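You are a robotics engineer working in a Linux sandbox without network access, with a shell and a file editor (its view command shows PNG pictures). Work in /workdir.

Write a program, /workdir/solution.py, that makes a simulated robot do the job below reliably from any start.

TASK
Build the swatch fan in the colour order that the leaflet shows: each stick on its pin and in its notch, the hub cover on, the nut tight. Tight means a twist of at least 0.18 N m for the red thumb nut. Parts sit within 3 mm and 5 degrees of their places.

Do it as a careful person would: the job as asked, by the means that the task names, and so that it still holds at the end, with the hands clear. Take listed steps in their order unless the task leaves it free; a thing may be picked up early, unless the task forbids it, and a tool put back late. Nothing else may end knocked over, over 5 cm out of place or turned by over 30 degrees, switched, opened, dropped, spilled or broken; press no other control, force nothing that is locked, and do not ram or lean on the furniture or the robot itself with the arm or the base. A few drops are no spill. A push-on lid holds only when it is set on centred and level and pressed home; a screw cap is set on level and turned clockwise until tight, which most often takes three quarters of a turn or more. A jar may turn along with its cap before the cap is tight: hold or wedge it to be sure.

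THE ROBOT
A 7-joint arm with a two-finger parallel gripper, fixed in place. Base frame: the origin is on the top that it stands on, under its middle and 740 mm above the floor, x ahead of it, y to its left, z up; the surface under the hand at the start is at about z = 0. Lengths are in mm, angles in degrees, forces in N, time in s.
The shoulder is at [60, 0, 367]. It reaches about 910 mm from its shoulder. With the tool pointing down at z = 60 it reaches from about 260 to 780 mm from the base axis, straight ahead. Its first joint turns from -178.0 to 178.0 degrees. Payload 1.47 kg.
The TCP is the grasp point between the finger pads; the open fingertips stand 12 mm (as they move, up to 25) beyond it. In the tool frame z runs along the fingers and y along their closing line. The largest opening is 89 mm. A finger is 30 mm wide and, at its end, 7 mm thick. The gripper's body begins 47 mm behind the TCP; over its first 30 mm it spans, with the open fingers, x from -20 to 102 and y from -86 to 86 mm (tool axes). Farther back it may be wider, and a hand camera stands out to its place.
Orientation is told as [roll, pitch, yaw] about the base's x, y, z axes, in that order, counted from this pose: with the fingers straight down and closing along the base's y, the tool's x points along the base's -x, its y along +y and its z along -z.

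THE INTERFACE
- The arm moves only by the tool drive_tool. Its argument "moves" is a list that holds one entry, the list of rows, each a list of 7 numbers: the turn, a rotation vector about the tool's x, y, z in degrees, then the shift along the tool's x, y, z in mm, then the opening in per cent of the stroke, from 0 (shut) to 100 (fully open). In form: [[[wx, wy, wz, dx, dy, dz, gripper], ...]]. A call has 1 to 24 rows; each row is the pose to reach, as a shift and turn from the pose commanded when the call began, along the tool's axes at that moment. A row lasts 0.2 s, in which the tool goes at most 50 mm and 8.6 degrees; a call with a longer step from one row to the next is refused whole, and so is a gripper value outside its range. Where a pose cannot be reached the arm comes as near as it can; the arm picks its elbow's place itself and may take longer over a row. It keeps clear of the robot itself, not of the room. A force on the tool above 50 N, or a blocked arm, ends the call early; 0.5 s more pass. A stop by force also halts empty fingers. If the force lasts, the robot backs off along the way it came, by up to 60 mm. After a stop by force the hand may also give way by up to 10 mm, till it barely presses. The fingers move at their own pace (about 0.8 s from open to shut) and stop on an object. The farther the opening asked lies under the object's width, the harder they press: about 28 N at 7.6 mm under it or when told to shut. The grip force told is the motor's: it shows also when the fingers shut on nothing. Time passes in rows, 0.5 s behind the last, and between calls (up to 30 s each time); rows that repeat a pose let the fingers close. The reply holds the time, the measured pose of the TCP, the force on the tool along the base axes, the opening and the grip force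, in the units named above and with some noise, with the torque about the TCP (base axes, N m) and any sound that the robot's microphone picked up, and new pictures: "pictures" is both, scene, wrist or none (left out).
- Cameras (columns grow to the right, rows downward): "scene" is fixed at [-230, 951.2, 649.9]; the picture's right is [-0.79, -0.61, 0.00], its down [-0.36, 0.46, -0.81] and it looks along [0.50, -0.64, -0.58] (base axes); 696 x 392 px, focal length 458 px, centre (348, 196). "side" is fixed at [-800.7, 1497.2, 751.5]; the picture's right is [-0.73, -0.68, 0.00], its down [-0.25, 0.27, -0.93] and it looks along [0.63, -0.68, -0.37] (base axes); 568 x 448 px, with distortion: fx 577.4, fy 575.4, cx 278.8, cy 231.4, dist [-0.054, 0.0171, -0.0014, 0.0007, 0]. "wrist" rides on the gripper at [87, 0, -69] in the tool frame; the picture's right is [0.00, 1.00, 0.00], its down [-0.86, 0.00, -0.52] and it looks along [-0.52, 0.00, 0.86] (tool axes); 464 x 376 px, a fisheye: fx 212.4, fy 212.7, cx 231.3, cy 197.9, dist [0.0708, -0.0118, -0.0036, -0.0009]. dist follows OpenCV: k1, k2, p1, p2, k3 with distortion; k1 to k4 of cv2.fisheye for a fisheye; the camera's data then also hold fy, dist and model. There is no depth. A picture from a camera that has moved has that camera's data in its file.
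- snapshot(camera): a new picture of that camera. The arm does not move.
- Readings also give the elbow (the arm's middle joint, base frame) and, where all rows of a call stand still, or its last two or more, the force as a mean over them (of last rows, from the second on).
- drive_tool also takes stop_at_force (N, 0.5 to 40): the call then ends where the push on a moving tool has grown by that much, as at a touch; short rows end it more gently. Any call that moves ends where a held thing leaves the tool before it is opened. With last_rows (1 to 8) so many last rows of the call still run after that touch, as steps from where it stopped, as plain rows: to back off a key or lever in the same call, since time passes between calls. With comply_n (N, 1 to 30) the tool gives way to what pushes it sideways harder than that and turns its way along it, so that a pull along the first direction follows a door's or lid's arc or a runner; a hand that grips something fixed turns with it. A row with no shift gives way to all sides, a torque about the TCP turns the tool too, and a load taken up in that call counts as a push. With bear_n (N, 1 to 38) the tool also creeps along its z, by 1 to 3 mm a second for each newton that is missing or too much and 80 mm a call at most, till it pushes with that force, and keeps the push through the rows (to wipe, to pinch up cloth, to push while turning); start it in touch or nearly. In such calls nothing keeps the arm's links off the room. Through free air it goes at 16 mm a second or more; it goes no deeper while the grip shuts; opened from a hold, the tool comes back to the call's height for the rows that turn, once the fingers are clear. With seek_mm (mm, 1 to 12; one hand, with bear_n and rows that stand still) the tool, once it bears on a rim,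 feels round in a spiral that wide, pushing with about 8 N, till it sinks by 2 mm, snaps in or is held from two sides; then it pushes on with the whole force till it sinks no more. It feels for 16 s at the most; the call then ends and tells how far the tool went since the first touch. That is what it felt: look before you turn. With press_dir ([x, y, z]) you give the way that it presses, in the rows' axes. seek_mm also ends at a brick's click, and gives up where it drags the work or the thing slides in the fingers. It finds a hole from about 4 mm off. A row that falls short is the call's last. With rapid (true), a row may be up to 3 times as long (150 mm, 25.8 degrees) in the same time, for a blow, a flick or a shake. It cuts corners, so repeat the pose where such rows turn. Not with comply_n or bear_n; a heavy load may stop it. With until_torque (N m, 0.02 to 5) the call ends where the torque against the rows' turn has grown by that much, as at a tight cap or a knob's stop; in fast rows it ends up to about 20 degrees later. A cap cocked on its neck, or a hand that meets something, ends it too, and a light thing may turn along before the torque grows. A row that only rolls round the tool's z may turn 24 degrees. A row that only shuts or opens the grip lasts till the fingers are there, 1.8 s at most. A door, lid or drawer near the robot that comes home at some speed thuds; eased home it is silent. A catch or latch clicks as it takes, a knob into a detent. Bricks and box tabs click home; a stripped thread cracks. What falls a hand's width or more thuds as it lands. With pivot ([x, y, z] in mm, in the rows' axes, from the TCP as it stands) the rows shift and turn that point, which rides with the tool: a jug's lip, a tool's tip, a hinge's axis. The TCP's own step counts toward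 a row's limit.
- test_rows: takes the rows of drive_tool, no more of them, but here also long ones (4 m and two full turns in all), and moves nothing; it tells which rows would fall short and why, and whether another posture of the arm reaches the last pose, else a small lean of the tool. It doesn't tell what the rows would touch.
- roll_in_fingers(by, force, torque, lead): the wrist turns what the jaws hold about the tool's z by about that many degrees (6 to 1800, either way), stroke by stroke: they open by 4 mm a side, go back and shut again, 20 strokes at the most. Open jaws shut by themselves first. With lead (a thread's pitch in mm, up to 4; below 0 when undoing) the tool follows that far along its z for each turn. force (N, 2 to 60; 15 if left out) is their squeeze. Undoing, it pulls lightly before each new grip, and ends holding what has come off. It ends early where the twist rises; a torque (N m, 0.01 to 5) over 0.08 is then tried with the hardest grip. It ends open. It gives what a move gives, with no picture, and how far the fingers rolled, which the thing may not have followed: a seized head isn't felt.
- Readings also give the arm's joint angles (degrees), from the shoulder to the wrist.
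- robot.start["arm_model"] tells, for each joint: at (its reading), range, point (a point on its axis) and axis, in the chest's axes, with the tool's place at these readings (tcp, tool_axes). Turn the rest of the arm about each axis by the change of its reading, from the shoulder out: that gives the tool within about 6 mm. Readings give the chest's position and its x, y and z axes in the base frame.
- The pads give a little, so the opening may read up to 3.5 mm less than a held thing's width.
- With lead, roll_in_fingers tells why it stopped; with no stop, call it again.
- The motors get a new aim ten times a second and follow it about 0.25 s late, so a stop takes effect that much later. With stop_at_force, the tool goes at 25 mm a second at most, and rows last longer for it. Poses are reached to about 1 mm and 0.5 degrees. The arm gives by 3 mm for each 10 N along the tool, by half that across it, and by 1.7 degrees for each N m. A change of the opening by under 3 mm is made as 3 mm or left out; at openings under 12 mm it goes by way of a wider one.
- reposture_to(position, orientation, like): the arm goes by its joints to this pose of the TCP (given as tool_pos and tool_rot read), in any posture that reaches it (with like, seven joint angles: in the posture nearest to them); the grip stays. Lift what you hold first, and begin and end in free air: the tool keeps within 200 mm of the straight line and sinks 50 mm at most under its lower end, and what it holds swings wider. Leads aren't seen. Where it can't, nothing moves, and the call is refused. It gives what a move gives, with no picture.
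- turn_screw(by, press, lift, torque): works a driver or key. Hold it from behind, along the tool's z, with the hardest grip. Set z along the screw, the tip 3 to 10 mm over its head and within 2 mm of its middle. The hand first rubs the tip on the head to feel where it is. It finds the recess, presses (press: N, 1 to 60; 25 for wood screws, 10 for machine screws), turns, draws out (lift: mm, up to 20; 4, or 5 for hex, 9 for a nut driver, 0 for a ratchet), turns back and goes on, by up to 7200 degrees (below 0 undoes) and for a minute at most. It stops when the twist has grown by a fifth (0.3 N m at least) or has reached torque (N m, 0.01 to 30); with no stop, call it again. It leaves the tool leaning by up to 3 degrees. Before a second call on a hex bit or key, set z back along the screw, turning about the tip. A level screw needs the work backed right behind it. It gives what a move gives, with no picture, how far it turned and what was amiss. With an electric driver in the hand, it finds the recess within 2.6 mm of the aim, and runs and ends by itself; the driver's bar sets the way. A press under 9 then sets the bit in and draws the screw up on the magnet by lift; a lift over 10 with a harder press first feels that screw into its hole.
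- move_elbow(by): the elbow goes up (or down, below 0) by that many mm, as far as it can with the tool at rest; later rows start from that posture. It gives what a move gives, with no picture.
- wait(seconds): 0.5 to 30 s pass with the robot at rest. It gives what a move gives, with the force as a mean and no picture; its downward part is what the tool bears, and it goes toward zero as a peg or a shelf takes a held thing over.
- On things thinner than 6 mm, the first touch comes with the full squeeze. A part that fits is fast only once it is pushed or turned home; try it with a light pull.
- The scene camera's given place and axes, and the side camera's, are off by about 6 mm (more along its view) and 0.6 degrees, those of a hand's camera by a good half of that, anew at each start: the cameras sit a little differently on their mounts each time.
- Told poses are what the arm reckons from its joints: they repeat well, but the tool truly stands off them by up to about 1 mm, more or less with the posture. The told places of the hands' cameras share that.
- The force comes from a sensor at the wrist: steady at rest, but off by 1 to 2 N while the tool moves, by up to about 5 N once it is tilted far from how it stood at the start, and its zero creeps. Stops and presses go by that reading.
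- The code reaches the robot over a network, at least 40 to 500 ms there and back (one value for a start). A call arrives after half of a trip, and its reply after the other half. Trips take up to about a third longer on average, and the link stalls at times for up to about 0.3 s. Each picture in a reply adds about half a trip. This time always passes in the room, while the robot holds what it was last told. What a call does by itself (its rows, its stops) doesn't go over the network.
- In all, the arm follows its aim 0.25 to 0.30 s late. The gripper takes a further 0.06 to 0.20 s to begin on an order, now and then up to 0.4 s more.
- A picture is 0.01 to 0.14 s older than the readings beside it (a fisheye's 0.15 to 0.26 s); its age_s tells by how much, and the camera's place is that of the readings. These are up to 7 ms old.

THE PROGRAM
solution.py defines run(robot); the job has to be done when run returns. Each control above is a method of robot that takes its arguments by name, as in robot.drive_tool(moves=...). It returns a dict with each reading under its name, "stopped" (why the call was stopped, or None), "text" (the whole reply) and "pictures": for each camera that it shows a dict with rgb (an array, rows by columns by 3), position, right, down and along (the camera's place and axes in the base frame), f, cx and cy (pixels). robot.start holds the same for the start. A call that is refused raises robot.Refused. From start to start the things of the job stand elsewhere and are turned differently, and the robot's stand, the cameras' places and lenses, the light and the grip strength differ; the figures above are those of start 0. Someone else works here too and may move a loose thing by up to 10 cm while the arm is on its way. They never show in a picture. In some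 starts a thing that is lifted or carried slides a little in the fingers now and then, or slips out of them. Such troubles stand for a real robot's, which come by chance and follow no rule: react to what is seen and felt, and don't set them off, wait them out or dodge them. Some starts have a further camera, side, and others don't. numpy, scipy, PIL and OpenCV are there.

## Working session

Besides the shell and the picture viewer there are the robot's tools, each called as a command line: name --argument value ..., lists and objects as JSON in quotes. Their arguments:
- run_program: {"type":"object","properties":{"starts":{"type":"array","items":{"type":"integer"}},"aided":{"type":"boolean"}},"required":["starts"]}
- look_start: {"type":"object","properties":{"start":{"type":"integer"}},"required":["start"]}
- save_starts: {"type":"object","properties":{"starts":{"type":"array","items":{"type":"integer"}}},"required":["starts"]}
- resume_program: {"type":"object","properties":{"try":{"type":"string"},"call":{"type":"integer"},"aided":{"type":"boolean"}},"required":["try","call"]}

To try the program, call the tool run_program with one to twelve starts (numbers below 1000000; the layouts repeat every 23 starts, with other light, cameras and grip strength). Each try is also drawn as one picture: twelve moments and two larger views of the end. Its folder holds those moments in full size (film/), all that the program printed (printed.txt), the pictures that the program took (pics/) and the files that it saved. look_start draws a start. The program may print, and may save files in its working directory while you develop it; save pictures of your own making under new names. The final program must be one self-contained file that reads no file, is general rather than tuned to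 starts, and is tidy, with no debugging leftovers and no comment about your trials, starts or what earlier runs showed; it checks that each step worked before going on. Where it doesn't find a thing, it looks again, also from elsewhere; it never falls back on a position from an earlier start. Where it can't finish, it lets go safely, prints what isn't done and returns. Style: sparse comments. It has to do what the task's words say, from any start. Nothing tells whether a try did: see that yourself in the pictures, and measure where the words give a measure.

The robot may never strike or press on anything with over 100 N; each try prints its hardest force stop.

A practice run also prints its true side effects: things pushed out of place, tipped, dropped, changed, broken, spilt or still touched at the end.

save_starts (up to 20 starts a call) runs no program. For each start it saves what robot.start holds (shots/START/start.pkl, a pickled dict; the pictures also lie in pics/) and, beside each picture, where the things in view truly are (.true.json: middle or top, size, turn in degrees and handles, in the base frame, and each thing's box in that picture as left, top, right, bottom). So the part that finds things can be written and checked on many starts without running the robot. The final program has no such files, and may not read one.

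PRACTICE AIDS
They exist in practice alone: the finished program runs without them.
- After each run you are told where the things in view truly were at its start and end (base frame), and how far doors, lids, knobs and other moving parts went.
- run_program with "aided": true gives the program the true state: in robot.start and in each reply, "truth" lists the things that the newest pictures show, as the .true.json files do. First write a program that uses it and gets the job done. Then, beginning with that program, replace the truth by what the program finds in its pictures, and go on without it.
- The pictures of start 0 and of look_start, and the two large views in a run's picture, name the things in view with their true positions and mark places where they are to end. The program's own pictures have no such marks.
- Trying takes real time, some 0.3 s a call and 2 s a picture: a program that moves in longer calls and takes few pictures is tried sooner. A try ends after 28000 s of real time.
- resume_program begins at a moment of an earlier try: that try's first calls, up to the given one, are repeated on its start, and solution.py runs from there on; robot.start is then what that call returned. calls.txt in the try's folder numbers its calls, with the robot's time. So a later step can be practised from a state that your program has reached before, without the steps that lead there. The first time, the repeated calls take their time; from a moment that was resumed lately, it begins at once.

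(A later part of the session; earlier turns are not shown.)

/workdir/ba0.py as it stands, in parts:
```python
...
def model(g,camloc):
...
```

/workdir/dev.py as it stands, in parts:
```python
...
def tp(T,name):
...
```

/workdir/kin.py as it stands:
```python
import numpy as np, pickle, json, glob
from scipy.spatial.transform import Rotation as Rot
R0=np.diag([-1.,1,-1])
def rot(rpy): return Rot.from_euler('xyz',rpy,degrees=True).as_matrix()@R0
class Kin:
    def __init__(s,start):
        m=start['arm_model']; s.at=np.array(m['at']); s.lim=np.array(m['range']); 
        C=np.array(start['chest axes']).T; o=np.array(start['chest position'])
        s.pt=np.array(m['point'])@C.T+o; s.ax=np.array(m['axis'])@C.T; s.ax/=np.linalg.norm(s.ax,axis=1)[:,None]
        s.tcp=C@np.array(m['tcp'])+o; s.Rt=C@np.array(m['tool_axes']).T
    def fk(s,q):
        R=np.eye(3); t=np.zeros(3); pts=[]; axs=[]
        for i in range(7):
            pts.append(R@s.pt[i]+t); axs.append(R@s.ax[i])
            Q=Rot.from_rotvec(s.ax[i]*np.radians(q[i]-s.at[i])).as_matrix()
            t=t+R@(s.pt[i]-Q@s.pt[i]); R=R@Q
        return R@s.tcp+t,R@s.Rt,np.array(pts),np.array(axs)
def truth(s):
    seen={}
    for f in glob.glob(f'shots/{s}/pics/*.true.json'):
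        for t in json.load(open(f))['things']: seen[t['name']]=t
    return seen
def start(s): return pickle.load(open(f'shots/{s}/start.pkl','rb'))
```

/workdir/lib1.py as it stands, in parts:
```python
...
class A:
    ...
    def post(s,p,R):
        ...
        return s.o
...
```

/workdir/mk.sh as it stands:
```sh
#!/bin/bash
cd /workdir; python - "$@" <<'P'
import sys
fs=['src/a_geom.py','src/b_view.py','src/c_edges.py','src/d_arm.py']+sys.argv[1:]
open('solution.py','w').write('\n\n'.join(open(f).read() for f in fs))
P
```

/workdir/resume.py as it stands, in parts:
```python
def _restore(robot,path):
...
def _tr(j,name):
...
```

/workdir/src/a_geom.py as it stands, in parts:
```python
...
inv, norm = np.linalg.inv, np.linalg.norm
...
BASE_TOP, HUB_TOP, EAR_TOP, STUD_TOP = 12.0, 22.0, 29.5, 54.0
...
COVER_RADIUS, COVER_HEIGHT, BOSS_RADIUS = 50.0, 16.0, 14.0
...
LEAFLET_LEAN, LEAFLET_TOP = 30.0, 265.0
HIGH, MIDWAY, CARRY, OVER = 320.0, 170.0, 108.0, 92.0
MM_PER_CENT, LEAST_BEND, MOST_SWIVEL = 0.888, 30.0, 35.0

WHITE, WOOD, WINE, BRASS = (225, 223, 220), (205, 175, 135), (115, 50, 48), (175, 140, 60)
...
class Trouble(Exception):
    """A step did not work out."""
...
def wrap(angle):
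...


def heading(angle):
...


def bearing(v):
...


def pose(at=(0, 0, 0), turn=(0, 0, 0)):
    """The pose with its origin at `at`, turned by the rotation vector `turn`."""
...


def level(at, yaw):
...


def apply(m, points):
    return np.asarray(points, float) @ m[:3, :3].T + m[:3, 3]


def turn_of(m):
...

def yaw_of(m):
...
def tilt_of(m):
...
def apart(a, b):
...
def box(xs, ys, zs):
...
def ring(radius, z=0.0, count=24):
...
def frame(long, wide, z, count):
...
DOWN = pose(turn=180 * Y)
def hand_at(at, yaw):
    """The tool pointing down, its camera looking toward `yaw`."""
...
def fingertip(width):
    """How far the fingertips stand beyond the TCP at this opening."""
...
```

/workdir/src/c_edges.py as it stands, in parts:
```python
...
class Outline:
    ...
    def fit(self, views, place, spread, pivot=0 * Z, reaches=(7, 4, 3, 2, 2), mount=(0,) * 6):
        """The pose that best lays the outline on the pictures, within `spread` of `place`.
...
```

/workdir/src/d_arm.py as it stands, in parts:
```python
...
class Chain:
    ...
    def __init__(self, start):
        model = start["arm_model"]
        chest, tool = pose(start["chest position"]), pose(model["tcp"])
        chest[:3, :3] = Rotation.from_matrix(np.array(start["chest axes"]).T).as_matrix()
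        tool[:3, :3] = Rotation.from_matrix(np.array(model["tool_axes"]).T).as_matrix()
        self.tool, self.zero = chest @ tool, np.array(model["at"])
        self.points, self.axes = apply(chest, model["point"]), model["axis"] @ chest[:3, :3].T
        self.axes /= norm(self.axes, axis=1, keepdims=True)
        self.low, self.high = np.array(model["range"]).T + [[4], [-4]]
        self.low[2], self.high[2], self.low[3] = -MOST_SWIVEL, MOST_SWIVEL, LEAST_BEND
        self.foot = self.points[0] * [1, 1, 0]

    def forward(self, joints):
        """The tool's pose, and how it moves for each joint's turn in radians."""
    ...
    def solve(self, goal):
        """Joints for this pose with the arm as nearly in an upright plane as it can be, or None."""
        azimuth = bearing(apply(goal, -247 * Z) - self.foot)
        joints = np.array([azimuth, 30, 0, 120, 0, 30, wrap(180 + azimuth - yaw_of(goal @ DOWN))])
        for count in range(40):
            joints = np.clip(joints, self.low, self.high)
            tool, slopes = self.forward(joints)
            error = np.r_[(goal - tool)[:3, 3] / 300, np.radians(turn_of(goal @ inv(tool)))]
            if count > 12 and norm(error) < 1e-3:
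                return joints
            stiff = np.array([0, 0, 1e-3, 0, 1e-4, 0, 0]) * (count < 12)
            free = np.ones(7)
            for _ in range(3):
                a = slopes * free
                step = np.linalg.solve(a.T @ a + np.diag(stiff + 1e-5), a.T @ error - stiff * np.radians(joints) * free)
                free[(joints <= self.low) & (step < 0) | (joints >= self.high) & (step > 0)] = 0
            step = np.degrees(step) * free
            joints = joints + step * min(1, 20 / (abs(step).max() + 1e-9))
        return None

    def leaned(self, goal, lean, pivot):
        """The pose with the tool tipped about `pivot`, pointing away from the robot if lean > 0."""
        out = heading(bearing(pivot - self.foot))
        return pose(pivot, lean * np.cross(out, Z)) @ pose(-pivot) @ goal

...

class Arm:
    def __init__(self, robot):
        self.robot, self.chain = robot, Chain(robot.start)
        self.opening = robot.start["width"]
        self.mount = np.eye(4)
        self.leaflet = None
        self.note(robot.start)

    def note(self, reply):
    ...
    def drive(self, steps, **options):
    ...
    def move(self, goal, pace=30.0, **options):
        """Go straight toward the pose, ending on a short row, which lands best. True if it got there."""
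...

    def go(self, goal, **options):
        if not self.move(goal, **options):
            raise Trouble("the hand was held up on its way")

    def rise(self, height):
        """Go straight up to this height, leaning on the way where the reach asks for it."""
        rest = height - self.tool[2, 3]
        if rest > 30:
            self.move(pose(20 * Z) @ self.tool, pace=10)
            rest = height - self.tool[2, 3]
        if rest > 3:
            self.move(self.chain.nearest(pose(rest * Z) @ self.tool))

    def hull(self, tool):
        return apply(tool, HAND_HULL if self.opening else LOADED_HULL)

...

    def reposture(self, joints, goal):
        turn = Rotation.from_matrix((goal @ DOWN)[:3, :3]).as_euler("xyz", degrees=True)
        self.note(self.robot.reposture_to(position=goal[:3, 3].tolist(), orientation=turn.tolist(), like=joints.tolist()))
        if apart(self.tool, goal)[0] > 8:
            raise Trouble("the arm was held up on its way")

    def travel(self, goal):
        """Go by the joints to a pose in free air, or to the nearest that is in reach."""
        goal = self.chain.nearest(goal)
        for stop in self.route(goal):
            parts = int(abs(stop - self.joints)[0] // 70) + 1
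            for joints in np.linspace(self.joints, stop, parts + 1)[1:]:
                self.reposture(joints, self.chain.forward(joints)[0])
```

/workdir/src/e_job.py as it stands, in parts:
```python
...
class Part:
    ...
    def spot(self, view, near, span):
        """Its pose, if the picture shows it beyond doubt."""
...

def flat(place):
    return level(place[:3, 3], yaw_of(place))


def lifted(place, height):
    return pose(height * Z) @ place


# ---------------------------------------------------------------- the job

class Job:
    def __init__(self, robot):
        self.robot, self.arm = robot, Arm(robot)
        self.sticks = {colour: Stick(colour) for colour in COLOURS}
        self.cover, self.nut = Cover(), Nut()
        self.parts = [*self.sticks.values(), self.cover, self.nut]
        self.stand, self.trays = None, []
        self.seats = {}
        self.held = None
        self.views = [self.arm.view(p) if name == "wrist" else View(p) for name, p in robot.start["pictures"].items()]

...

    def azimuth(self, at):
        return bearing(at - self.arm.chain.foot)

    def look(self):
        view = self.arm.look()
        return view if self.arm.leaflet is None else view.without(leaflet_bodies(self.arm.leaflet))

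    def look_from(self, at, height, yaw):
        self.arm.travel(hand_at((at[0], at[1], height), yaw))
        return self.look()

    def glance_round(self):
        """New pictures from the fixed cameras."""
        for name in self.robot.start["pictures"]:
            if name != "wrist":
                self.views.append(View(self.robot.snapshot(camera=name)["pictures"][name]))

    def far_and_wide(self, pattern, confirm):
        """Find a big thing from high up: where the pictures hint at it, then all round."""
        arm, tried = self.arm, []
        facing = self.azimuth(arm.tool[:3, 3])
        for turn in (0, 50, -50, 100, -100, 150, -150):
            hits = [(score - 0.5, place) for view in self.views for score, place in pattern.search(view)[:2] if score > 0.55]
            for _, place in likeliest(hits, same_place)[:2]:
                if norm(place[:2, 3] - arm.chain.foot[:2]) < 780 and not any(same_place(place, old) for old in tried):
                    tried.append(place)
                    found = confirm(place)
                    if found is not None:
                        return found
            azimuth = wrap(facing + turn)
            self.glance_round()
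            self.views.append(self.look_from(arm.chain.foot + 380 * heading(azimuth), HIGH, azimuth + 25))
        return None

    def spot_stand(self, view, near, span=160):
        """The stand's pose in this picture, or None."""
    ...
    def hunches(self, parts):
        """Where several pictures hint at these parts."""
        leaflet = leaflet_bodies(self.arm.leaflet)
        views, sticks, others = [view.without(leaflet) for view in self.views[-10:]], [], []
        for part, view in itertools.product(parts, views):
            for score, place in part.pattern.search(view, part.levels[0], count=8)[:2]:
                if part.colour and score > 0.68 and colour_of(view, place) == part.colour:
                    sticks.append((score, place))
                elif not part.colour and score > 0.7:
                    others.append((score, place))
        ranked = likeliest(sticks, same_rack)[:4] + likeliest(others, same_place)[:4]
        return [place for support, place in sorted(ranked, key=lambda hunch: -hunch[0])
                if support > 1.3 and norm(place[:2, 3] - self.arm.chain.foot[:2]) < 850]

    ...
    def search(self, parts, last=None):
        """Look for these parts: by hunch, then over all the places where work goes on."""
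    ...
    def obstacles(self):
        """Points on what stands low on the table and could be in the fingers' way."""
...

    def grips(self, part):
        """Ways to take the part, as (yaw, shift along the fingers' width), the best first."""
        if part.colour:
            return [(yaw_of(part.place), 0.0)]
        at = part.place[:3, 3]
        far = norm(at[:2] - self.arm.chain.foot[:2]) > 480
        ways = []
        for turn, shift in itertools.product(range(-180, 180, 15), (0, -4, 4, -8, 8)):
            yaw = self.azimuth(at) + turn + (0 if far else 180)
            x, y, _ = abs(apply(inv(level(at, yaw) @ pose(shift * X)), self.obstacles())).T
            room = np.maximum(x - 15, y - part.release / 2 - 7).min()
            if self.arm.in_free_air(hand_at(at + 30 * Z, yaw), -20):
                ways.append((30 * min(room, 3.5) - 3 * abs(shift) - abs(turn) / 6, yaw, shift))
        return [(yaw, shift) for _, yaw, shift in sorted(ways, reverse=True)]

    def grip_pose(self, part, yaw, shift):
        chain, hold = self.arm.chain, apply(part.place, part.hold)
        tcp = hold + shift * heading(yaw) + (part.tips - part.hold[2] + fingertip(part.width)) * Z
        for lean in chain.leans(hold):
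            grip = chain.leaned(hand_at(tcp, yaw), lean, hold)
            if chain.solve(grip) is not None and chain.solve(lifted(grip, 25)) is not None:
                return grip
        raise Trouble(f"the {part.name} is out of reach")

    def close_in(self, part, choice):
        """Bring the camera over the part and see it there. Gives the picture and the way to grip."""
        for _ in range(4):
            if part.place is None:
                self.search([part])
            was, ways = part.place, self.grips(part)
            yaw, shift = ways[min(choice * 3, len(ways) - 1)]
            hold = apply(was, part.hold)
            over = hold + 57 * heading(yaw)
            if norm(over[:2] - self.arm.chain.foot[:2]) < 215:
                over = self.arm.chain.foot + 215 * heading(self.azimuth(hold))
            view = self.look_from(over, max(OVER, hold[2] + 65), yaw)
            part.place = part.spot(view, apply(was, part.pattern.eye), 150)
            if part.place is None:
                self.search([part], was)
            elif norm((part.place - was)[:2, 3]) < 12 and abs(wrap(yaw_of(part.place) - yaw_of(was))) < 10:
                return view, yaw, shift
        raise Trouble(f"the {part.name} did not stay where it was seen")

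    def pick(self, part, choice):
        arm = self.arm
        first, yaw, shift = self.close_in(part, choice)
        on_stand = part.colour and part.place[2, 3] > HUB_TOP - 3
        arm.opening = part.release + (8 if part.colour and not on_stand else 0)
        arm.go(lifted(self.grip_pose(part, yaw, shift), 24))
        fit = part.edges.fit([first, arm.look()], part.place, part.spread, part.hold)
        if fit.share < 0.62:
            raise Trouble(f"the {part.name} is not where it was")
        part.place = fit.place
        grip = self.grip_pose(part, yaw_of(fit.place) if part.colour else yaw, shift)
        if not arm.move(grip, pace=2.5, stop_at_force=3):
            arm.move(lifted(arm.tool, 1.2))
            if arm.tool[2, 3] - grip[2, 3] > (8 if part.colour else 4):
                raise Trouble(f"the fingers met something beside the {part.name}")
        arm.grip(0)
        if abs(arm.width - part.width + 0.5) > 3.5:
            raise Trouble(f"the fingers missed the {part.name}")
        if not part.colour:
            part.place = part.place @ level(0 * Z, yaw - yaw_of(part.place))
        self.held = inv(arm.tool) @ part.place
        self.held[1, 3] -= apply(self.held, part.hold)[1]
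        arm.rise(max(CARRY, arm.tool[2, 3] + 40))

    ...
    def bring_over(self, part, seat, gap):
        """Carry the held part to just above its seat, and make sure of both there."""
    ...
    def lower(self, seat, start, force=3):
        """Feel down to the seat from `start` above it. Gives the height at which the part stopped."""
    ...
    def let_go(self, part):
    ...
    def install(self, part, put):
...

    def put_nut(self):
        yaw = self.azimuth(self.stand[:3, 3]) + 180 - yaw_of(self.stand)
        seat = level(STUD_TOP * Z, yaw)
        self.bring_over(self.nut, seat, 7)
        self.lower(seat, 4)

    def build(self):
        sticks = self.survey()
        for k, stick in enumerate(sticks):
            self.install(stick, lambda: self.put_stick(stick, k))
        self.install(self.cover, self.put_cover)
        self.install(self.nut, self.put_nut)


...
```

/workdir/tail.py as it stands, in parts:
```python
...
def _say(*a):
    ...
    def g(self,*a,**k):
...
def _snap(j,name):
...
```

View /workdir/m0.png

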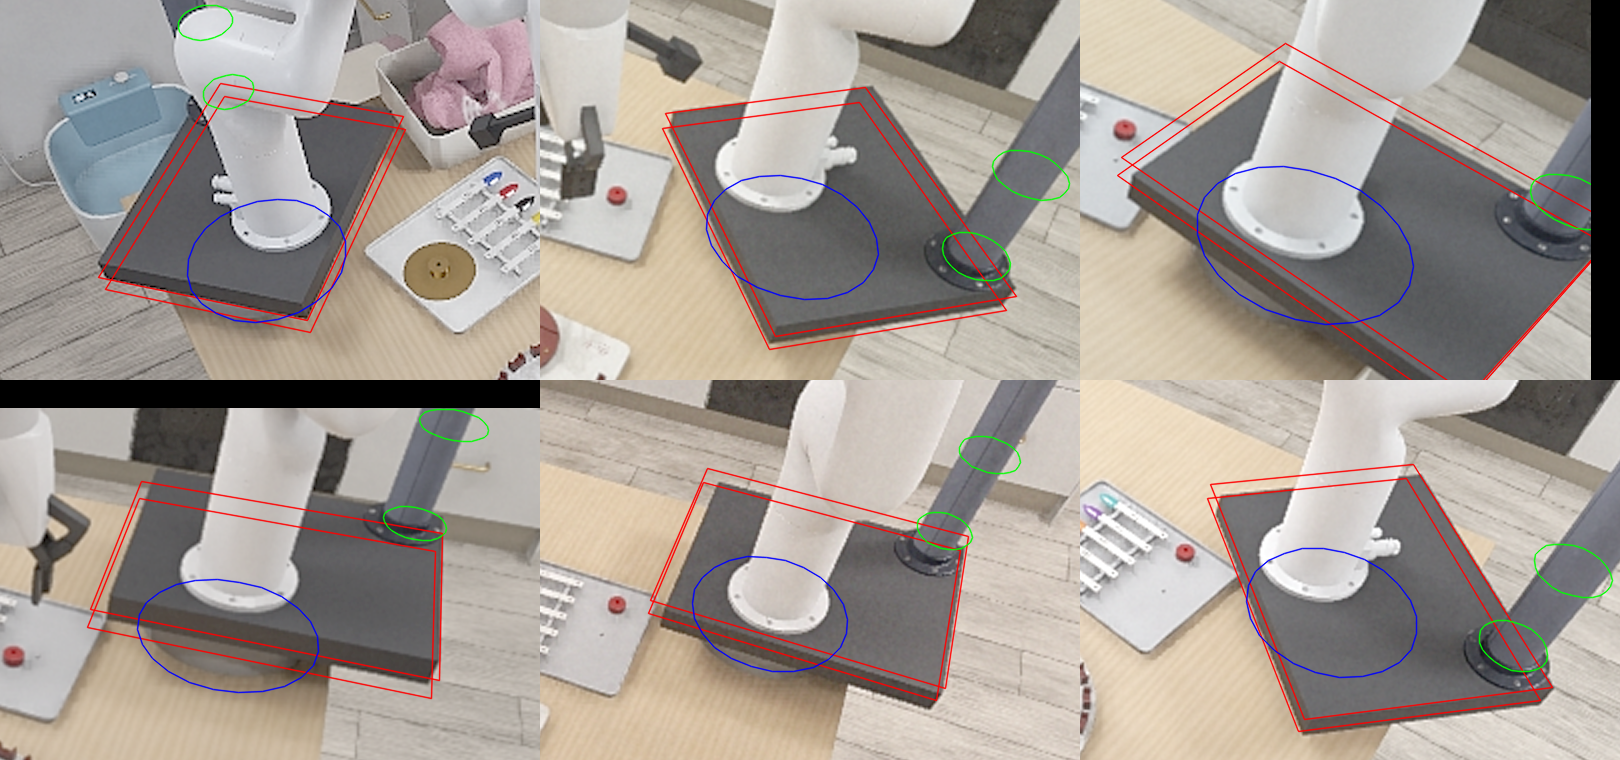

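```bash
cd /workdir; python - <<'E'
p='src/d_arm.py'; s=open(p).read()
a=s.index('    def leaned(self'); b=s.index('class Arm:')
s=s[:a]+'''    def azimuth(self, at):
        return bearing(at - self.foot)

    def radius(self, at):
        return norm((at - self.foot)[:2])

    def leans(self, goal, pivot, along=None):
        """The pose tipped more and more about `pivot`, the way that helps the arm reach it."""
        out = heading(self.azimuth(pivot)) * (1 if self.radius(pivot) > 400 else -1)
        if along is not None:
            out = along * np.copysign(1, along @ out)
        return [pose(pivot, lean * np.cross(out, Z)) @ pose(-pivot) @ goal for lean in np.arange(0, 45, 2.5)]

    def nearest(self, goal):
        """The pose with the least lean added that brings it within reach."""
        for tipped in self.leans(goal, goal[:3, 3]):
            if self.solve(tipped) is not None:
                return tipped
        raise Trouble("a place is out of reach")


def hand_hull(opening):
    """Points on the outside of the hand, and of what it may hold when shut, in the tool frame."""
    half, tip = max(opening, 2 * BOSS_RADIUS) / 2, fingertip(opening)
    fingers = [box((-15, 15), (-y, y), (z,)) for y, z in ((half + 7, tip), (half + 16, tip - 25), (half + 26, tip - 48))]
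    return np.vstack(fingers + [
        box((-20, 20, 60, 102), np.linspace(-half - 42, half + 42, 7), (-47, -77)), ring(40, -80),
        box((-70, 0, 70), (-70, 0, 70), (-150, -200, -250)),
        box(() if opening else (-78, -50, 50), (0,), (tip,)).reshape(-1, 3)])


'''+s[b:]
s=s.replace('''        self.low, self.high = np.array(model["range"]).T + [[4], [-4]]
        self.low[2], self.high[2], self.low[3] = -MOST_SWIVEL, MOST_SWIVEL, LEAST_BEND
''','''        low, high = np.array(model["range"]).T
        self.low, self.high = np.maximum(low + 4, EASY_POSTURES[0]), np.minimum(high - 4, EASY_POSTURES[1])
''')
s=s.replace('''        azimuth = bearing(apply(goal, -247 * Z) - self.foot)
''','''        azimuth = self.azimuth(apply(goal, -247 * Z))
''')
a=s.index('    def hull(self'); b=s.index('    def reposture(self')
s=s[:a]+'''    def is_clear(self, tool, margin=30.0, opening=None):
        """Whether the hand keeps off the leaflet, and off the robot's own plate and post."""
        points = apply(tool, hand_hull(self.opening if opening is None else opening))
        hit = ((points > PLATE[0] - margin / 3) & (points < PLATE[1] + margin / 3)).all(1)
        hit |= norm(points[:, :2] - POST, axis=1) < 35 + margin
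        if self.leaflet is not None:
            x, y, z = apply(inv(self.leaflet), points).T
            hit |= ((abs(x) < 210 + margin) & (y > z * np.tan(np.radians(LEAFLET_LEAN)) - margin)
                    & (y < 195 + margin) & (z < LEAFLET_TOP + margin))
        return not hit.any()

    def lowest(self, tool):
        return apply(tool, hand_hull(self.opening))[:, 2].min()

    def route(self, goal):
        """Postures that lead to the pose through free air, over a higher way if need be, or None."""
        end = self.chain.solve(goal)
        floor = min(self.lowest(self.tool) - 12, self.lowest(goal) - 12,
                    LEAFLET_TOP + 15 if self.leaflet is None else CARRY)
        for height in (0, 150, 200, 270, 360):
            stops = [self.joints]
            for m in (self.tool, goal):
                if m[2, 3] < height - 20:
                    stops.append(self.chain.solve(self.chain.nearest(at_height(m, height))))
            stops.append(end)
            ways = np.vstack([np.linspace(a, b, 20)[1:] for a, b in zip(stops, stops[1:])])
            tools = [self.chain.forward(joints)[0] for joints in ways]
            if all(self.lowest(tool) > floor and self.is_clear(tool, min(30, apart(tool, self.tool)[0] / 2))
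                   for tool in tools):
                return stops[1:]
        return None

'''+s[b:]
a=s.index('    def travel(self')
s=s[:a]+'''    def travel(self, goal):
        """Go by the joints to a pose in free air; it is leaned into reach and raised clear if need be."""
        goals = (self.chain.nearest(lifted(goal, lift)) for lift in (0, 25, 50, 100, 160, 230))
        goal = next(filter(self.is_clear, goals), None)
        for height in () if goal is None else (0, MIDWAY, 240, HIGH):
            self.rise(height)
            stops = self.route(goal)
            for stop in stops or ():
                parts = int(abs(stop - self.joints)[0] // 70) + 1
                for joints in np.linspace(self.joints, stop, parts + 1)[1:]:
                    self.reposture(joints, self.chain.forward(joints)[0])
            if stops:
                return
        raise Trouble("there is no free way for the hand")
'''
s=s.replace('''    def go(self, goal, **options):
        if not self.move(goal, **options):
''','''    def go(self, goal, **options):
        step = inv(self.tool) @ goal
        way = [self.tool @ pose(share * step[:3, 3], share * turn_of(step)) for share in np.linspace(0.2, 1, 9)]
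        if not all(self.is_clear(tool, 6) for tool in way):
            raise Trouble("there is no room for the hand")
        if not self.move(goal, **options):
''')
s=s.replace('''        rest = height - self.tool[2, 3]
        if rest > 30:
            self.move(pose(20 * Z) @ self.tool, pace=10)
            rest = height - self.tool[2, 3]
        if rest > 3:
            self.move(self.chain.nearest(pose(rest * Z) @ self.tool))
''','''        if height - self.tool[2, 3] > 30 and self.tool[2, 3] < CARRY - 10:
            self.move(lifted(self.tool, 20), pace=10)
        if height - self.tool[2, 3] > 3:
            self.move(self.chain.nearest(at_height(self.tool, height)))
''')
open(p,'w').write(s)

p='src/a_geom.py'; s=open(p).read()
s=s.replace('''MM_PER_CENT, LEAST_BEND, MOST_SWIVEL = 0.888, 30.0, 35.0
''','''MM_PER_CENT = 0.888
PLATE, POST = np.array([(-138.0, -142.0, -50.0), (138.0, 216.0, 100.0)]), (-95.0, 165.0)
EASY_POSTURES = np.array([(-180, -35, -35, 30, -180, -180, -180), (180, 180, 35, 173, 180, 180, 180)])
''')
s=s.replace('''def apply(m, points):''','''def lifted(place, height):
    return pose(height * Z) @ place


def at_height(place, z):
    return lifted(place, z - place[2, 3])


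def apply(m, points):''')
open(p,'w').write(s)

p='src/e_job.py'; s=open(p).read()
s=s.replace('''def flat(place):
    return level(place[:3, 3], yaw_of(place))


def lifted(place, height):
    return pose(height * Z) @ place


''','')
s=s.replace('''    def azimuth(self, at):
        return bearing(at - self.arm.chain.foot)

''','')
s=s.replace("self.robot, self.arm = robot, Arm(robot)\n","self.robot, self.arm = robot, Arm(robot)\n        self.azimuth, self.radius = self.arm.chain.azimuth, self.arm.chain.radius\n")
s=s.replace("norm(place[:2, 3] - arm.chain.foot[:2])","self.radius(place[:3, 3])").replace("norm(place[:2, 3] - self.arm.chain.foot[:2])","self.radius(place[:3, 3])")
s=s.replace('''        for turn in (0, 50, -50, 100, -100, 150, -150):
''','''        for azimuth in sorted(range(-120, 101, 44), key=lambda azimuth: abs(azimuth - facing)):
''').replace("            azimuth = wrap(facing + turn)\n","")
a=s.index('    def grips(self'); b=s.index('    def pick(self')
s=s[:a]+'''    def grip_pose(self, part, yaw, shift):
        """The tool's pose for taking the part, leaning no more than it must; None if there is none."""
        arm, hold = self.arm, apply(part.place, part.hold)
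        tip = fingertip(part.width)
        upright = hand_at(hold + shift * heading(yaw) + (part.tips - part.hold[2] + tip) * Z, yaw)
        for grip in arm.chain.leans(upright, hold, None if part.colour else heading(yaw)):
            dip = apply(upright, tip * Z)[2] - apply(grip, box((-15, 15), (0,), (tip,)))[:, 2].min()
            grip = lifted(grip, max(0, dip - 1.5))
            poses = grip, lifted(grip, 25)
            if all(arm.is_clear(m, 20, part.release) for m in poses) and all(arm.chain.solve(m) is not None for m in poses):
                return grip
        return None

    def grips(self, part):
        """Ways to take the part, as (yaw, shift along the fingers' width), the best first."""
        if part.colour:
            return [(yaw_of(part.place), 0.0)]
        at, ways = part.place[:3, 3], []
        for turn in range(-180, 180, 15):
            yaw = self.azimuth(at) + turn + (0 if self.radius(at) > 480 else 180)
            merits = []
            for shift in (0, -4, 4, -8, 8):
                x, y, _ = abs(apply(inv(level(at, yaw) @ pose(shift * X)), self.obstacles())).T
                room = np.maximum(x - 15, y - part.release / 2 - 7).min()
                merits.append((30 * min(room, 3.5) - 3 * abs(shift) - abs(turn) / 6, yaw, shift))
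            ways.append(max(merits))
        usable = []
        for merit, yaw, shift in sorted(ways, reverse=True):
            grip = self.grip_pose(part, yaw, shift) if len(usable) < 6 else None
            if grip is not None:
                usable.append((merit - tilt_of(grip @ DOWN), yaw, shift))
        if not usable:
            raise Trouble(f"the {part.name} is out of reach")
        return [(yaw, shift) for _, yaw, shift in sorted(usable, reverse=True)]

    def close_in(self, part, choice):
        """Bring the camera over the part and see it there. Gives the picture and the way to grip."""
        for _ in range(4):
            if part.place is None:
                self.search([part])
            was, ways = part.place, self.grips(part)
            yaw, shift = ways[choice % len(ways)]
            hold = apply(was, part.hold)
            over = hold + 57 * heading(yaw)
            if self.radius(over) > 240 and self.arm.is_clear(hand_at(over + 25 * Z, yaw), opening=part.release):
                view = self.look_from(over, max(OVER, hold[2] + 65), yaw)
            else:
                view = self.look_from(hold, CARRY + 20, yaw)
            part.place = part.spot(view, apply(was, part.pattern.eye), 150)
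            if part.place is None:
                self.search([part], was)
            elif norm((part.place - was)[:2, 3]) < 12 and abs(wrap(yaw_of(part.place) - yaw_of(was))) < 10:
                return view, yaw, shift
        raise Trouble(f"the {part.name} did not stay where it was seen")

'''+s[b:]
s=s.replace('''        arm.go(lifted(self.grip_pose(part, yaw, shift), 24))
''','''        grip = self.grip_pose(part, yaw, shift)
        if grip is None:
            raise Trouble(f"the {part.name} is out of reach")
        arm.go(lifted(grip, 24))
''')
s=s.replace('''        part.place = fit.place
        grip = self.grip_pose(part, yaw_of(fit.place) if part.colour else yaw, shift)
''','''        was, part.place = (level(apply(m, part.hold), yaw_of(m) if part.colour else 0) for m in (part.place, fit.place))
        grip, part.place = part.place @ inv(was) @ grip, fit.place
''')
open(p,'w').write(s)
E
cat > t8.py <<'E'
from dev import *
exec(open('src/e_job.py').read())
for s in (17,16,15,13,11,10,9,6,3,2,19,0):
    T=truth(s)
    class R: start=start(s)
    j=Job(R); j.stand=tp(T,'swatch stand'); j.arm.leaflet=tp(T,'swatch fan leaflet'); j.trays=[tp(T,k) for k in ('grey swatch tray','white swatch tray')]
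    for part,k,h in ((j.nut,'red thumb nut',7),(j.cover,'hub cover',8)):
        part.place=pose(np.array(T[k]['centre'])-h*Z); t=time.time()
        w=j.grips(part); g=j.grip_pose(part,*w[0])
        print(s,k,T[k]['centre'],'az',round(j.azimuth(part.place[:3,3])),[(round(wrap(a)),b) for a,b in w[:3]],'lean',round(tilt_of(g@DOWN)),j.arm.chain.solve(g).round(),round(time.time()-t,1))
E
python t8.py
```

```text
17 red thumb nut [173.0, -118.0, 11.0] az -46 [(-166, 0), (-151, 0), (-136, 0)] lean 20 [-39.  14.  -3. 169. -62.  18.   7.] 0.5
17 hub cover [572.0, 302.0, 12.0] az 31 [(31, 0), (46, 0), (16, 0)] lean 0 [  21.   51.   11.   95.  -14.   36. -171.] 0.1
16 red thumb nut [204.0, 100.0, 11.0] az 35 [(-145, 0), (-130, 0), (-160, 0)] lean 15 [ 35.  14.  -0. 171.  -0.  11.   0.] 0.8
16 hub cover [203.0, 656.0, 12.0] az 78 [(78, 0), (93, 0), (63, 0)] lean 0 [  68.   65.   16.   67.  -19.   50. -171.] 0.1Traceback (most recent call last):
  File "/workdir/t8.py", line 9, in <module>
    w=j.grips(part); g=j.grip_pose(part,*w[0])
  File "<string>", line 279, in grips
  File "<string>", line 254, in obstacles
  File "<string>", line 82, in apply
TypeError: 'NoneType' object is not subscriptable
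```

```bash
cd /workdir; sed -i 's/turn + (0 if self.radius(at) > 480 else 180)/turn + (20 if self.radius(at) > 480 else 180)/' src/e_job.py; sed -i "s/for k in ('grey swatch tray','white swatch tray')\]/for k in ('grey swatch tray','white swatch tray') if k in T]/" t8.py; python t8.py
```

```text
17 red thumb nut [173.0, -118.0, 11.0] az -46 [(-166, 0), (-151, 0), (-136, 0)] lean 20 [-39.  14.  -3. 169. -62.  18.   7.] 0.5
17 hub cover [572.0, 302.0, 12.0] az 31 [(51, 0), (36, 0), (66, 0)] lean 0 [ 31.  50.   0.  95.   0.  35. 160.] 0.1
16 red thumb nut [204.0, 100.0, 11.0] az 35 [(-145, 0), (-130, 0), (-160, 0)] lean 15 [ 35.  14.  -0. 171.  -0.  11.   0.] 0.7
16 hub cover [203.0, 656.0, 12.0] az 78 [(98, 0), (113, 0), (83, 0)] lean 0 [ 78.  64.  -0.  67.  -0.  49. 160.] 0.1
15 red thumb nut [196.0, 139.0, 11.0] az 46 [(-149, 0), (-164, 0), (-134, 0)] lean 3 [ 26.  20.  33. 173.  51. -13. -24.] 0.2
15 hub cover [213.0, 623.0, 12.0] az 76 [(96, 0), (111, 0), (81, 0)] lean 0 [ 76.  58.  -0.  79.  -0.  43. 160.] 0.1
13 red thumb nut [5.0, -231.0, 11.0] az -103 [(77, 0), (62, 0), (92, 0)] lean 0 [-103.   18.    0.  171.   -0.   -9.   -0.] 0.2
13 hub cover [626.0, -211.0, 12.0] az -20 [(0, 0), (15, 0), (-15, 0)] lean 0 [-20.  51.   0.  92.   0.  37. 160.] 0.1
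11 red thumb nut [70.0, -205.0, 11.0] az -87 [(93, 0), (108, 0), (78, 0)] lean 2 [-97.  18.  20. 173.  38.  -9. -27.] 0.2
11 hub cover [667.0, -198.0, 12.0] az -18 [(2, 0), (17, 0), (-13, 0)] lean 0 [-18.  57.  -0.  81.  -0.  42. 160.] 0.1
10 red thumb nut [210.0, 35.0, 11.0] az 13 [(-167, 0), (178, 0), (-152, 0)] lean 0 [  48.   20.  -13.  165.  136.    6. -113.] 0.1
10 hub cover [208.0, 602.0, 12.0] az 76 [(96, 0), (111, 0), (81, 0)] lean 0 [ 76.  54.   0.  87.   0.  39. 160.] 0.1
9 red thumb nut [214.0, -82.0, 11.0] az -28 [(152, 0), (167, 0), (137, 0)] lean 15 [-28.  14.   0. 171.   0.  10.  -0.] 0.8
9 hub cover [622.0, 334.0, 12.0] az 31 [(51, 0), (66, 0), (36, 0)] lean 0 [ 31.  60.   0.  75.   0.  45. 160.] 0.1
6 red thumb nut [241.0, -38.0, 11.0] az -12 [(168, 0), (-177, 0), (153, 0)] lean 13 [-12.  14.   0. 171.   0.   7.   0.] 0.6
6 hub cover [614.0, 342.0, 12.0] az 32 [(52, 0), (67, 0), (37, 0)] lean 0 [ 32.  60.  -0.  76.  -0.  45. 160.] 0.1
3 red thumb nut [167.0, -226.0, 11.0] az -65 [(115, 0), (130, 0), (100, 0)] lean 0 [-65.  18.  -0. 169.   0.  -7.   0.] 0.1
3 hub cover [674.0, -222.0, 12.0] az -20 [(0, 0), (15, 0), (-15, 0)] lean 0 [-20.  60.  -0.  75.  -0.  45. 160.] 0.1
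2 red thumb nut [667.0, -338.0, 11.0] az -29 [(-9, 0), (6, 0), (-24, 0)] lean 0 [-29.  71.  -0.  54.  -0.  55. 160.] 0.1
2 hub cover [257.0, 28.0, 12.0] az 8 [(-172, 0), (-157, 0), (173, 0)] lean 2 [ -5.  18.  26. 173.  48. -10. -35.] 0.2
19 red thumb nut [224.0, 225.0, 11.0] az 54 [(-96, 8), (84, -8), (-81, 8)] lean 0 [ 53.  19.   0. 165.  -0.  -5. -31.] 0.1
19 hub cover [200.0, 671.0, 12.0] az 78 [(98, 0), (113, 0), (83, 0)] lean 0 [ 78.  68.  -0.  60.  -0.  52. 160.] 0.1
0 red thumb nut [360.0, 218.0, 7.0] az 36 [(-129, 0), (-114, 0), (-174, 0)] lean 0 [ 36.  26.  -0. 147.  -0.   7. -15.] 0.1
0 hub cover [201.0, 626.0, 12.0] az 77 [(97, 0), (112, 0), (82, 0)] lean 0 [ 77.  58.   0.  79.   0.  43. 160.] 0.1
```

```bash
cd /workdir; sed -i 's/EASY_POSTURES = .*/EASY_POSTURES = np.array([(-180, -35, -25, 30, -70, -180, -180), (180, 180, 25, 168, 70, 180, 180)])/' src/a_geom.py; python t8.py | grep -v 'cover \[[2-6][0-9][0-9].0, -\?[0-9][0-9][0-9]'
python - <<'E'
p='/workdir/src/e_job.py'; s=open(p).read()
a=s.index('    def put_nut(self'); b=s.index('    def build(self')
s=s[:a]+'''    def put_nut(self):
        seat = level(STUD_TOP * Z, self.azimuth(self.stand[:3, 3]) + 180 - yaw_of(self.stand))
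        self.bring_over(self.nut, seat, 7)
        if self.lower(lifted(seat, -6), 10) > 3:
            raise Trouble("the nut's hole missed the stud")
        self.let_go(self.nut)

'''+s[b:]
open(p,'w').write(s)
E
cat > x1.py <<'E'
def run(robot):
    j=_restore(robot,'/workdir/runs/011_start16/state_black_stick.pkl'); arm=j.arm
    j.install(j.cover,j.put_cover)
    j.install(j.nut,j.put_nut)
    yaw=j.azimuth(j.stand[:3,3])+180
    def upright(z): return hand_at(apply(j.stand,(z+4+fingertip(25.5))*Z),yaw)
    arm.go(upright(48+22)); v=j.look(); j.stand=j.spot_stand(v,j.stand)
    _say(_tr(j,'nut'),_tr(j,'stand'))
    arm.move(upright(48),pace=3,stop_at_force=3); _snap(j,'ready')
    for i in range(3):
        arm.note(robot.roll_in_fingers(by=720,lead=1.0,torque=0.25)); _say(arm.reply['text'],{k:v for k,v in arm.reply.items() if k not in('text','pictures','truth')}.keys())
        arm.opening=arm.width; arm.look(); _say(_tr(j,'nut'),_tr(j,'stand'))
E
./mk.sh src/e_job.py tail.py resume.py x1.py
```

```text
17 red thumb nut [173.0, -118.0, 11.0] az -46 [(-166, 0), (-151, 0), (-136, 0)] lean 28 [-30.  16.  -3. 166. -48.  26.   2.] 0.7
16 red thumb nut [204.0, 100.0, 11.0] az 35 [(-145, 0), (-130, 0), (-160, 0)] lean 20 [ 35.  15.  -0. 166.  -0.  19.   0.] 0.9
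15 red thumb nut [196.0, 139.0, 11.0] az 46 [(-134, 0), (-119, 0), (-149, 0)] lean 18 [ 46.  15.   0. 165.   0.  17.   0.] 0.6
13 red thumb nut [5.0, -231.0, 11.0] az -103 [(77, 0), (62, 0), (92, 0)] lean 0 [-94.  20. -21. 168. -47. -10.  35.] 0.1
11 red thumb nut [70.0, -205.0, 11.0] az -87 [(93, 0), (108, 0), (78, 0)] lean 15 [-87.  15.   0. 165.   0.  14.  -0.] 0.9
10 red thumb nut [210.0, 35.0, 11.0] az 13 [(-167, 0), (178, 0), (-152, 0)] lean 25 [ 13.  16.   0. 166.   0.  23.  -0.] 1.3
9 red thumb nut [214.0, -82.0, 11.0] az -28 [(152, 0), (167, 0), (137, 0)] lean 20 [-28.  15.   0. 167.   0.  18.  -0.] 1.1
6 red thumb nut [241.0, -38.0, 11.0] az -12 [(168, 0), (-177, 0), (153, 0)] lean 20 [-12.  16.   0. 165.   0.  20.   0.] 1.2
3 red thumb nut [167.0, -226.0, 11.0] az -65 [(115, 0), (130, 0), (100, 0)] lean 0 [-61.  19. -11. 168. -27.  -7.  20.] 0.1
2 red thumb nut [667.0, -338.0, 11.0] az -29 [(-9, 0), (6, 0), (-24, 0)] lean 0 [-29.  71.  -0.  54.  -0.  55. 160.] 0.1
2 hub cover [257.0, 28.0, 12.0] az 8 [(-172, 0), (-157, 0), (173, 0)] lean 15 [  8.  14.  -0. 167.  -0.  14.   0.] 0.9
19 red thumb nut [224.0, 225.0, 11.0] az 54 [(-96, 8), (84, -8), (-81, 8)] lean 0 [ 53.  19.   0. 165.  -0.  -5. -31.] 0.1
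0 red thumb nut [360.0, 218.0, 7.0] az 36 [(-129, 0), (-114, 0), (-174, 0)] lean 0 [ 36.  26.  -0. 147.  -0.   7. -15.] 0.1
```

resume_program --try "011_start16" --call 218 --aided true

```text
start 16: the program ran to its end; ended at 627 s after 46 calls; force stops 0; side effects: none; picture: runs/016_start16/film.png
truly, at the start (base frame, mm): swatch stand middle [226.0, 401.0, 27.0], turned -86.0 degrees; blue swatch stick middle [311.0, 738.0, 17.0], turned 8.0 degrees; red swatch stick middle [316.0, 705.0, 17.0], turned 8.0 degrees; black swatch stick middle [320.0, 671.0, 17.0], turned 8.0 degrees; yellow swatch stick middle [325.0, 637.0, 17.0], turned 8.0 degrees; pink swatch stick middle [329.0, 604.0, 17.0], turned 8.0 degrees; hub cover middle [203.0, 656.0, 12.0], turned -82.0 degrees; green swatch stick middle [332.0, 213.0, 17.0], turned 1.0 degrees; brown swatch stick middle [333.0, 179.0, 17.0], turned 1.0 degrees; orange swatch stick middle [333.0, 145.0, 17.0], turned 1.0 degrees; purple swatch stick middle [334.0, 111.0, 17.0], turned 1.0 degrees; teal swatch stick middle [334.0, 77.0, 17.0], turned 1.0 degrees; red thumb nut middle [204.0, 100.0, 11.0], turned 86.0 degrees; white swatch tray middle [277.0, 665.0, 9.0], turned -82.0 degrees; swatch fan leaflet middle [559.0, 247.0, 133.0], turned -88.0 degrees; grey swatch tray middle [290.0, 144.0, 9.0], turned -89.0 degrees
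truly, at the end (base frame, mm): swatch stand middle [226.0, 401.0, 27.0], turned -86.0 degrees; blue swatch stick middle [293.0, 390.0, 25.0], turned -4.0 degrees; red swatch stick middle [200.0, 499.0, 25.0], turned 86.0 degrees; black swatch stick middle [216.0, 300.0, 25.0], turned -76.0 degrees; yellow swatch stick middle [257.0, 475.0, 25.0], turned 50.0 degrees; pink swatch stick middle [268.0, 332.0, 25.0], turned -41.0 degrees; hub cover middle [192.0, 398.0, 34.0], turned 5.0 degrees; green swatch stick middle [278.0, 451.0, 25.0], turned 32.0 degrees; brown swatch stick middle [245.0, 312.0, 25.0], turned -58.0 degrees; orange swatch stick middle [230.0, 492.0, 25.0], turned 68.0 degrees; purple swatch stick middle [285.0, 359.0, 25.0], turned -23.0 degrees; teal swatch stick middle [290.0, 421.0, 25.0], turned 14.0 degrees; red thumb nut middle [192.0, 398.0, 49.0], turned 117.0 degrees; grey swatch tray middle [290.0, 144.0, 9.0], turned -89.0 degrees; white swatch tray middle [277.0, 665.0, 9.0], turned -82.0 degrees; cream order tray middle [220.0, 330.0, -279.0], turned -90.0 degrees
```

```bash
cd /workdir; sed -n '/install ===== hub/,$p' runs/016_start16/trace.txt | grep -v -e '^chest' -e '^elbow' -e '^grasp_f' -e 'fit size_up 0.[0-5]' | cut -c1-600
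```

```text
 446.5 c21 p4 install ===== hub cover
 449.7 c22 p4 travel [205.0, 100.0, 128.0] lean 23 [34, -12, 1, 168, 0, 47, -1]
 450.9 c23 p5 spot thumb nut [204.6, 101.2, 6.0, 0.1, 0.0, 0.0]
 454.0 c25 p6 fit pick 0.97 [0.1, -0.0, -0.2, 0.1, -0.0, 0.0]
 458.6 c27 p6 grip 0 -> 25.5 F=[0.2, 0.4, 0.3]
 461.6 c29 p6 pick thumb nut held [-4.1, -0.1, -30.9, -0.4, 20.1, -0.2]
 464.4 c30 p6 travel [192.0, 397.0, 108.0] lean 20 [70, 26, 2, 120, -1, 54, 1]
 466.3 c31 p7 fit size_up 1.00 [1.0, -0.0, -1.3, 0.8, -1.0, 0.0]
 466.3 c31 p7 spot_stand [190.5, 397.6, 0.1, -0.1, 0.1, -85.5] 0.90
 468.9 c33 p8 fit size_up 0.94 [0.8, 0.5, -0.4, 0.3, -0.7, 0.0]
 468.9 c33 p8 spot_stand [191.2, 397.9, 0.2, -0.0, 0.2, -85.5] 0.74
 472.4 c35 p8 note STOP stopped in row 8: the force on the tool changed by as much as was asked; the commanded pose now lies on the row's line, as far along as the tool got F=[0.4, 0.6, 0.2]
 472.4 c35 p8 move SHORT [-1.3, 0.1, -2.8, 0.1, -0.3, -0.0] [69.0, 30.0, 2.0, 119.0, -0.0, 49.0, -0.0]
 472.4 c35 p8 lower 0.1 F=[0.4, 0.6, 0.2]
 474.0 c36 p8 grip 35.0 -> 35.1 F=[0.6, 0.4, -0.2]
 475.6 c37 p8 install ===== thumb nut
 478.3 c39 p9 spot_stand [191.0, 397.6, -0.2, -0.1, 0.1, -85.4] 0.93
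 478.3 c39 p9 ([192.0, 398.0, 55.0], 118.0, {'tilt': 0, 'foot_top_z': [48.0, 62.0]}) ([226.0, 401.0, 27.0], -86.0, {'tilt': 0, 'foot_top_z': [0.0, 54.0]})
 522.8 c41 p9 t: 522.8
tool_pos: [191.4, 397.7, 75.1]
tool_rot: [0.3, 0.2, 71.5]
contact_force: [0.6, 0.3, -0.5]
mean force: [0.36, 0.23, -0.33]
moment: [-0.05, 0.08, 0.0]
width: 38.5
joint angles: [96.4, 23.8, -21.5, 138.0, 24.6, 21.7, 162.0]
fingers rolled: 720.0
strokes: 5 dict_keys(['stopped', 't', 'tool_pos', 'tool_rot', 'contact_force', 'mean force', 'moment', 'width', 'grasp_force', 'joint angles', 'elbow', 'chest position', 'chest axes', 'fingers rolled', 'strokes'])
 524.0 c42 p10 ([192.0, 398.0, 53.0], 117.0, {'tilt': 0, 'foot_top_z': [46.0, 60.0]}) ([226.0, 401.0, 27.0], -86.0, {'tilt': 0, 'foot_top_z': [0.0, 54.0]})
 574.2 c43 p10 t: 574.2
tool_pos: [191.5, 397.8, 74.4]
tool_rot: [0.1, -0.3, 71.4]
contact_force: [0.4, 0.3, -0.6]
mean force: [0.08, 0.51, -1.01]
moment: [-0.05, 0.05, 0.01]
width: 38.5
joint angles: [92.0, 23.1, -17.5, 138.7, 20.4, 19.9, 165.3]
fingers rolled: 720.0
strokes: 5 dict_keys(['stopped', 't', 'tool_pos', 'tool_rot', 'contact_force', 'mean force', 'moment', 'width', 'grasp_force', 'joint angles', 'elbow', 'chest position', 'chest axes', 'fingers rolled', 'strokes'])
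 575.4 c44 p11 ([192.0, 398.0, 51.0], 117.0, {'tilt': 0, 'foot_top_z': [44.0, 58.0]}) ([226.0, 401.0, 27.0], -86.0, {'tilt': 0, 'foot_top_z': [0.0, 54.0]})
 625.6 c45 p11 t: 625.6
tool_pos: [191.3, 397.5, 73.1]
tool_rot: [-0.3, -0.4, 71.3]
contact_force: [0.3, 0.0, -0.3]
mean force: [-0.02, -0.02, -0.26]
moment: [-0.02, 0.04, 0.0]
width: 38.5
joint angles: [91.9, 23.3, -17.3, 138.8, 19.4, 19.5, 166.3]
fingers rolled: 720.0
strokes: 5 dict_keys(['stopped', 't', 'tool_pos', 'tool_rot', 'contact_force', 'mean force', 'moment', 'width', 'grasp_force', 'joint angles', 'elbow', 'chest position', 'chest axes', 'fingers rolled', 'strokes'])
 626.8 c46 p12 ([192.0, 398.0, 49.0], 117.0, {'tilt': 0, 'foot_top_z': [42.0, 56.0]}) ([226.0, 401.0, 27.0], -86.0, {'tilt': 0, 'foot_top_z': [0.0, 54.0]})
```

```bash
cd /workdir; cat > x1.py <<'E'
def _b(arm): return ' | '.join(l for l in arm.reply['text'].split('\n') if not l.startswith(('chest','elbow','joint')))
def run(robot):
    j=_restore(robot,'/workdir/runs/011_start16/state_black_stick.pkl'); arm=j.arm
    j.install(j.cover,j.put_cover)
    j.install(j.nut,j.put_nut)
    yaw=j.azimuth(j.stand[:3,3])+180
    def upright(z): return hand_at(apply(j.stand,(z+4+fingertip(25.5))*Z),yaw)
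    arm.go(upright(48+22)); v=j.look(); j.stand=j.spot_stand(v,j.stand)
    arm.move(upright(46),pace=3,stop_at_force=3); _snap(j,'ready'); _say(_b(arm))
    for i in range(2):
        arm.note(robot.roll_in_fingers(by=1800,lead=1.0,torque=0.25)); _say(_b(arm))
        arm.opening=arm.width; arm.look(); _say(_tr(j,'nut'),_tr(j,'stand'))
    arm.go(upright(42)@pose(turn=0*Z)) if abs(wrap(yaw_of(arm.tool@DOWN)-yaw))<100 else arm.move(upright(42))
    arm.move(upright(42)); _say(_b(arm))
    arm.grip(0); _say(_b(arm))
    for k in range(8):
        arm.drive([[0,0,1,0,0,0],[0,0,2,0,0,0],[0,0,2,0,0,0],[0,0,2,0,0,0]]); _say(arm.reply['tool_rot'],arm.reply['moment'],arm.reply['contact_force'],arm.reply['stopped'],arm.reply['grasp_force'])
        if abs(arm.reply['moment'][2])>0.3: break
    arm.look(); _say(_tr(j,'nut'),_tr(j,'stand'))
    arm.grip(35); arm.move(lifted(arm.tool,25)); arm.look(); _say(_tr(j,'nut'),_tr(j,'stand'))
E
./mk.sh src/e_job.py tail.py resume.py x1.py
```

```text
(no output)
```

resume_program --try "011_start16" --call 218 --aided true

```text
start 16: the program ran to its end; ended at 629 s after 59 calls; force stops 0; side effects: none; picture: runs/017_start16/film.png
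truly, at the start (base frame, mm): swatch stand middle [226.0, 401.0, 27.0], turned -86.0 degrees; blue swatch stick middle [311.0, 738.0, 17.0], turned 8.0 degrees; red swatch stick middle [316.0, 705.0, 17.0], turned 8.0 degrees; black swatch stick middle [320.0, 671.0, 17.0], turned 8.0 degrees; yellow swatch stick middle [325.0, 637.0, 17.0], turned 8.0 degrees; pink swatch stick middle [329.0, 604.0, 17.0], turned 8.0 degrees; hub cover middle [203.0, 656.0, 12.0], turned -82.0 degrees; green swatch stick middle [332.0, 213.0, 17.0], turned 1.0 degrees; brown swatch stick middle [333.0, 179.0, 17.0], turned 1.0 degrees; orange swatch stick middle [333.0, 145.0, 17.0], turned 1.0 degrees; purple swatch stick middle [334.0, 111.0, 17.0], turned 1.0 degrees; teal swatch stick middle [334.0, 77.0, 17.0], turned 1.0 degrees; red thumb nut middle [204.0, 100.0, 11.0], turned 86.0 degrees; white swatch tray middle [277.0, 665.0, 9.0], turned -82.0 degrees; swatch fan leaflet middle [559.0, 247.0, 133.0], turned -88.0 degrees; grey swatch tray middle [290.0, 144.0, 9.0], turned -89.0 degrees
truly, at the end (base frame, mm): swatch stand middle [226.0, 401.0, 27.0], turned -86.0 degrees; blue swatch stick middle [293.0, 390.0, 25.0], turned -4.0 degrees; red swatch stick middle [200.0, 499.0, 25.0], turned 86.0 degrees; black swatch stick middle [216.0, 300.0, 25.0], turned -76.0 degrees; yellow swatch stick middle [257.0, 475.0, 25.0], turned 50.0 degrees; pink swatch stick middle [268.0, 332.0, 25.0], turned -41.0 degrees; hub cover middle [191.0, 398.0, 34.0], turned 5.0 degrees; green swatch stick middle [278.0, 451.0, 25.0], turned 32.0 degrees; brown swatch stick middle [245.0, 312.0, 25.0], turned -58.0 degrees; orange swatch stick middle [230.0, 492.0, 25.0], turned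 67.0 degrees; purple swatch stick middle [285.0, 359.0, 25.0], turned -23.0 degrees; teal swatch stick middle [290.0, 421.0, 25.0], turned 14.0 degrees; red thumb nut middle [192.0, 398.0, 49.0], turned -64.0 degrees; grey swatch tray middle [290.0, 144.0, 9.0], turned -89.0 degrees; white swatch tray middle [277.0, 665.0, 9.0], turned -82.0 degrees; cream order tray middle [220.0, 330.0, -279.0], turned -90.0 degrees
```

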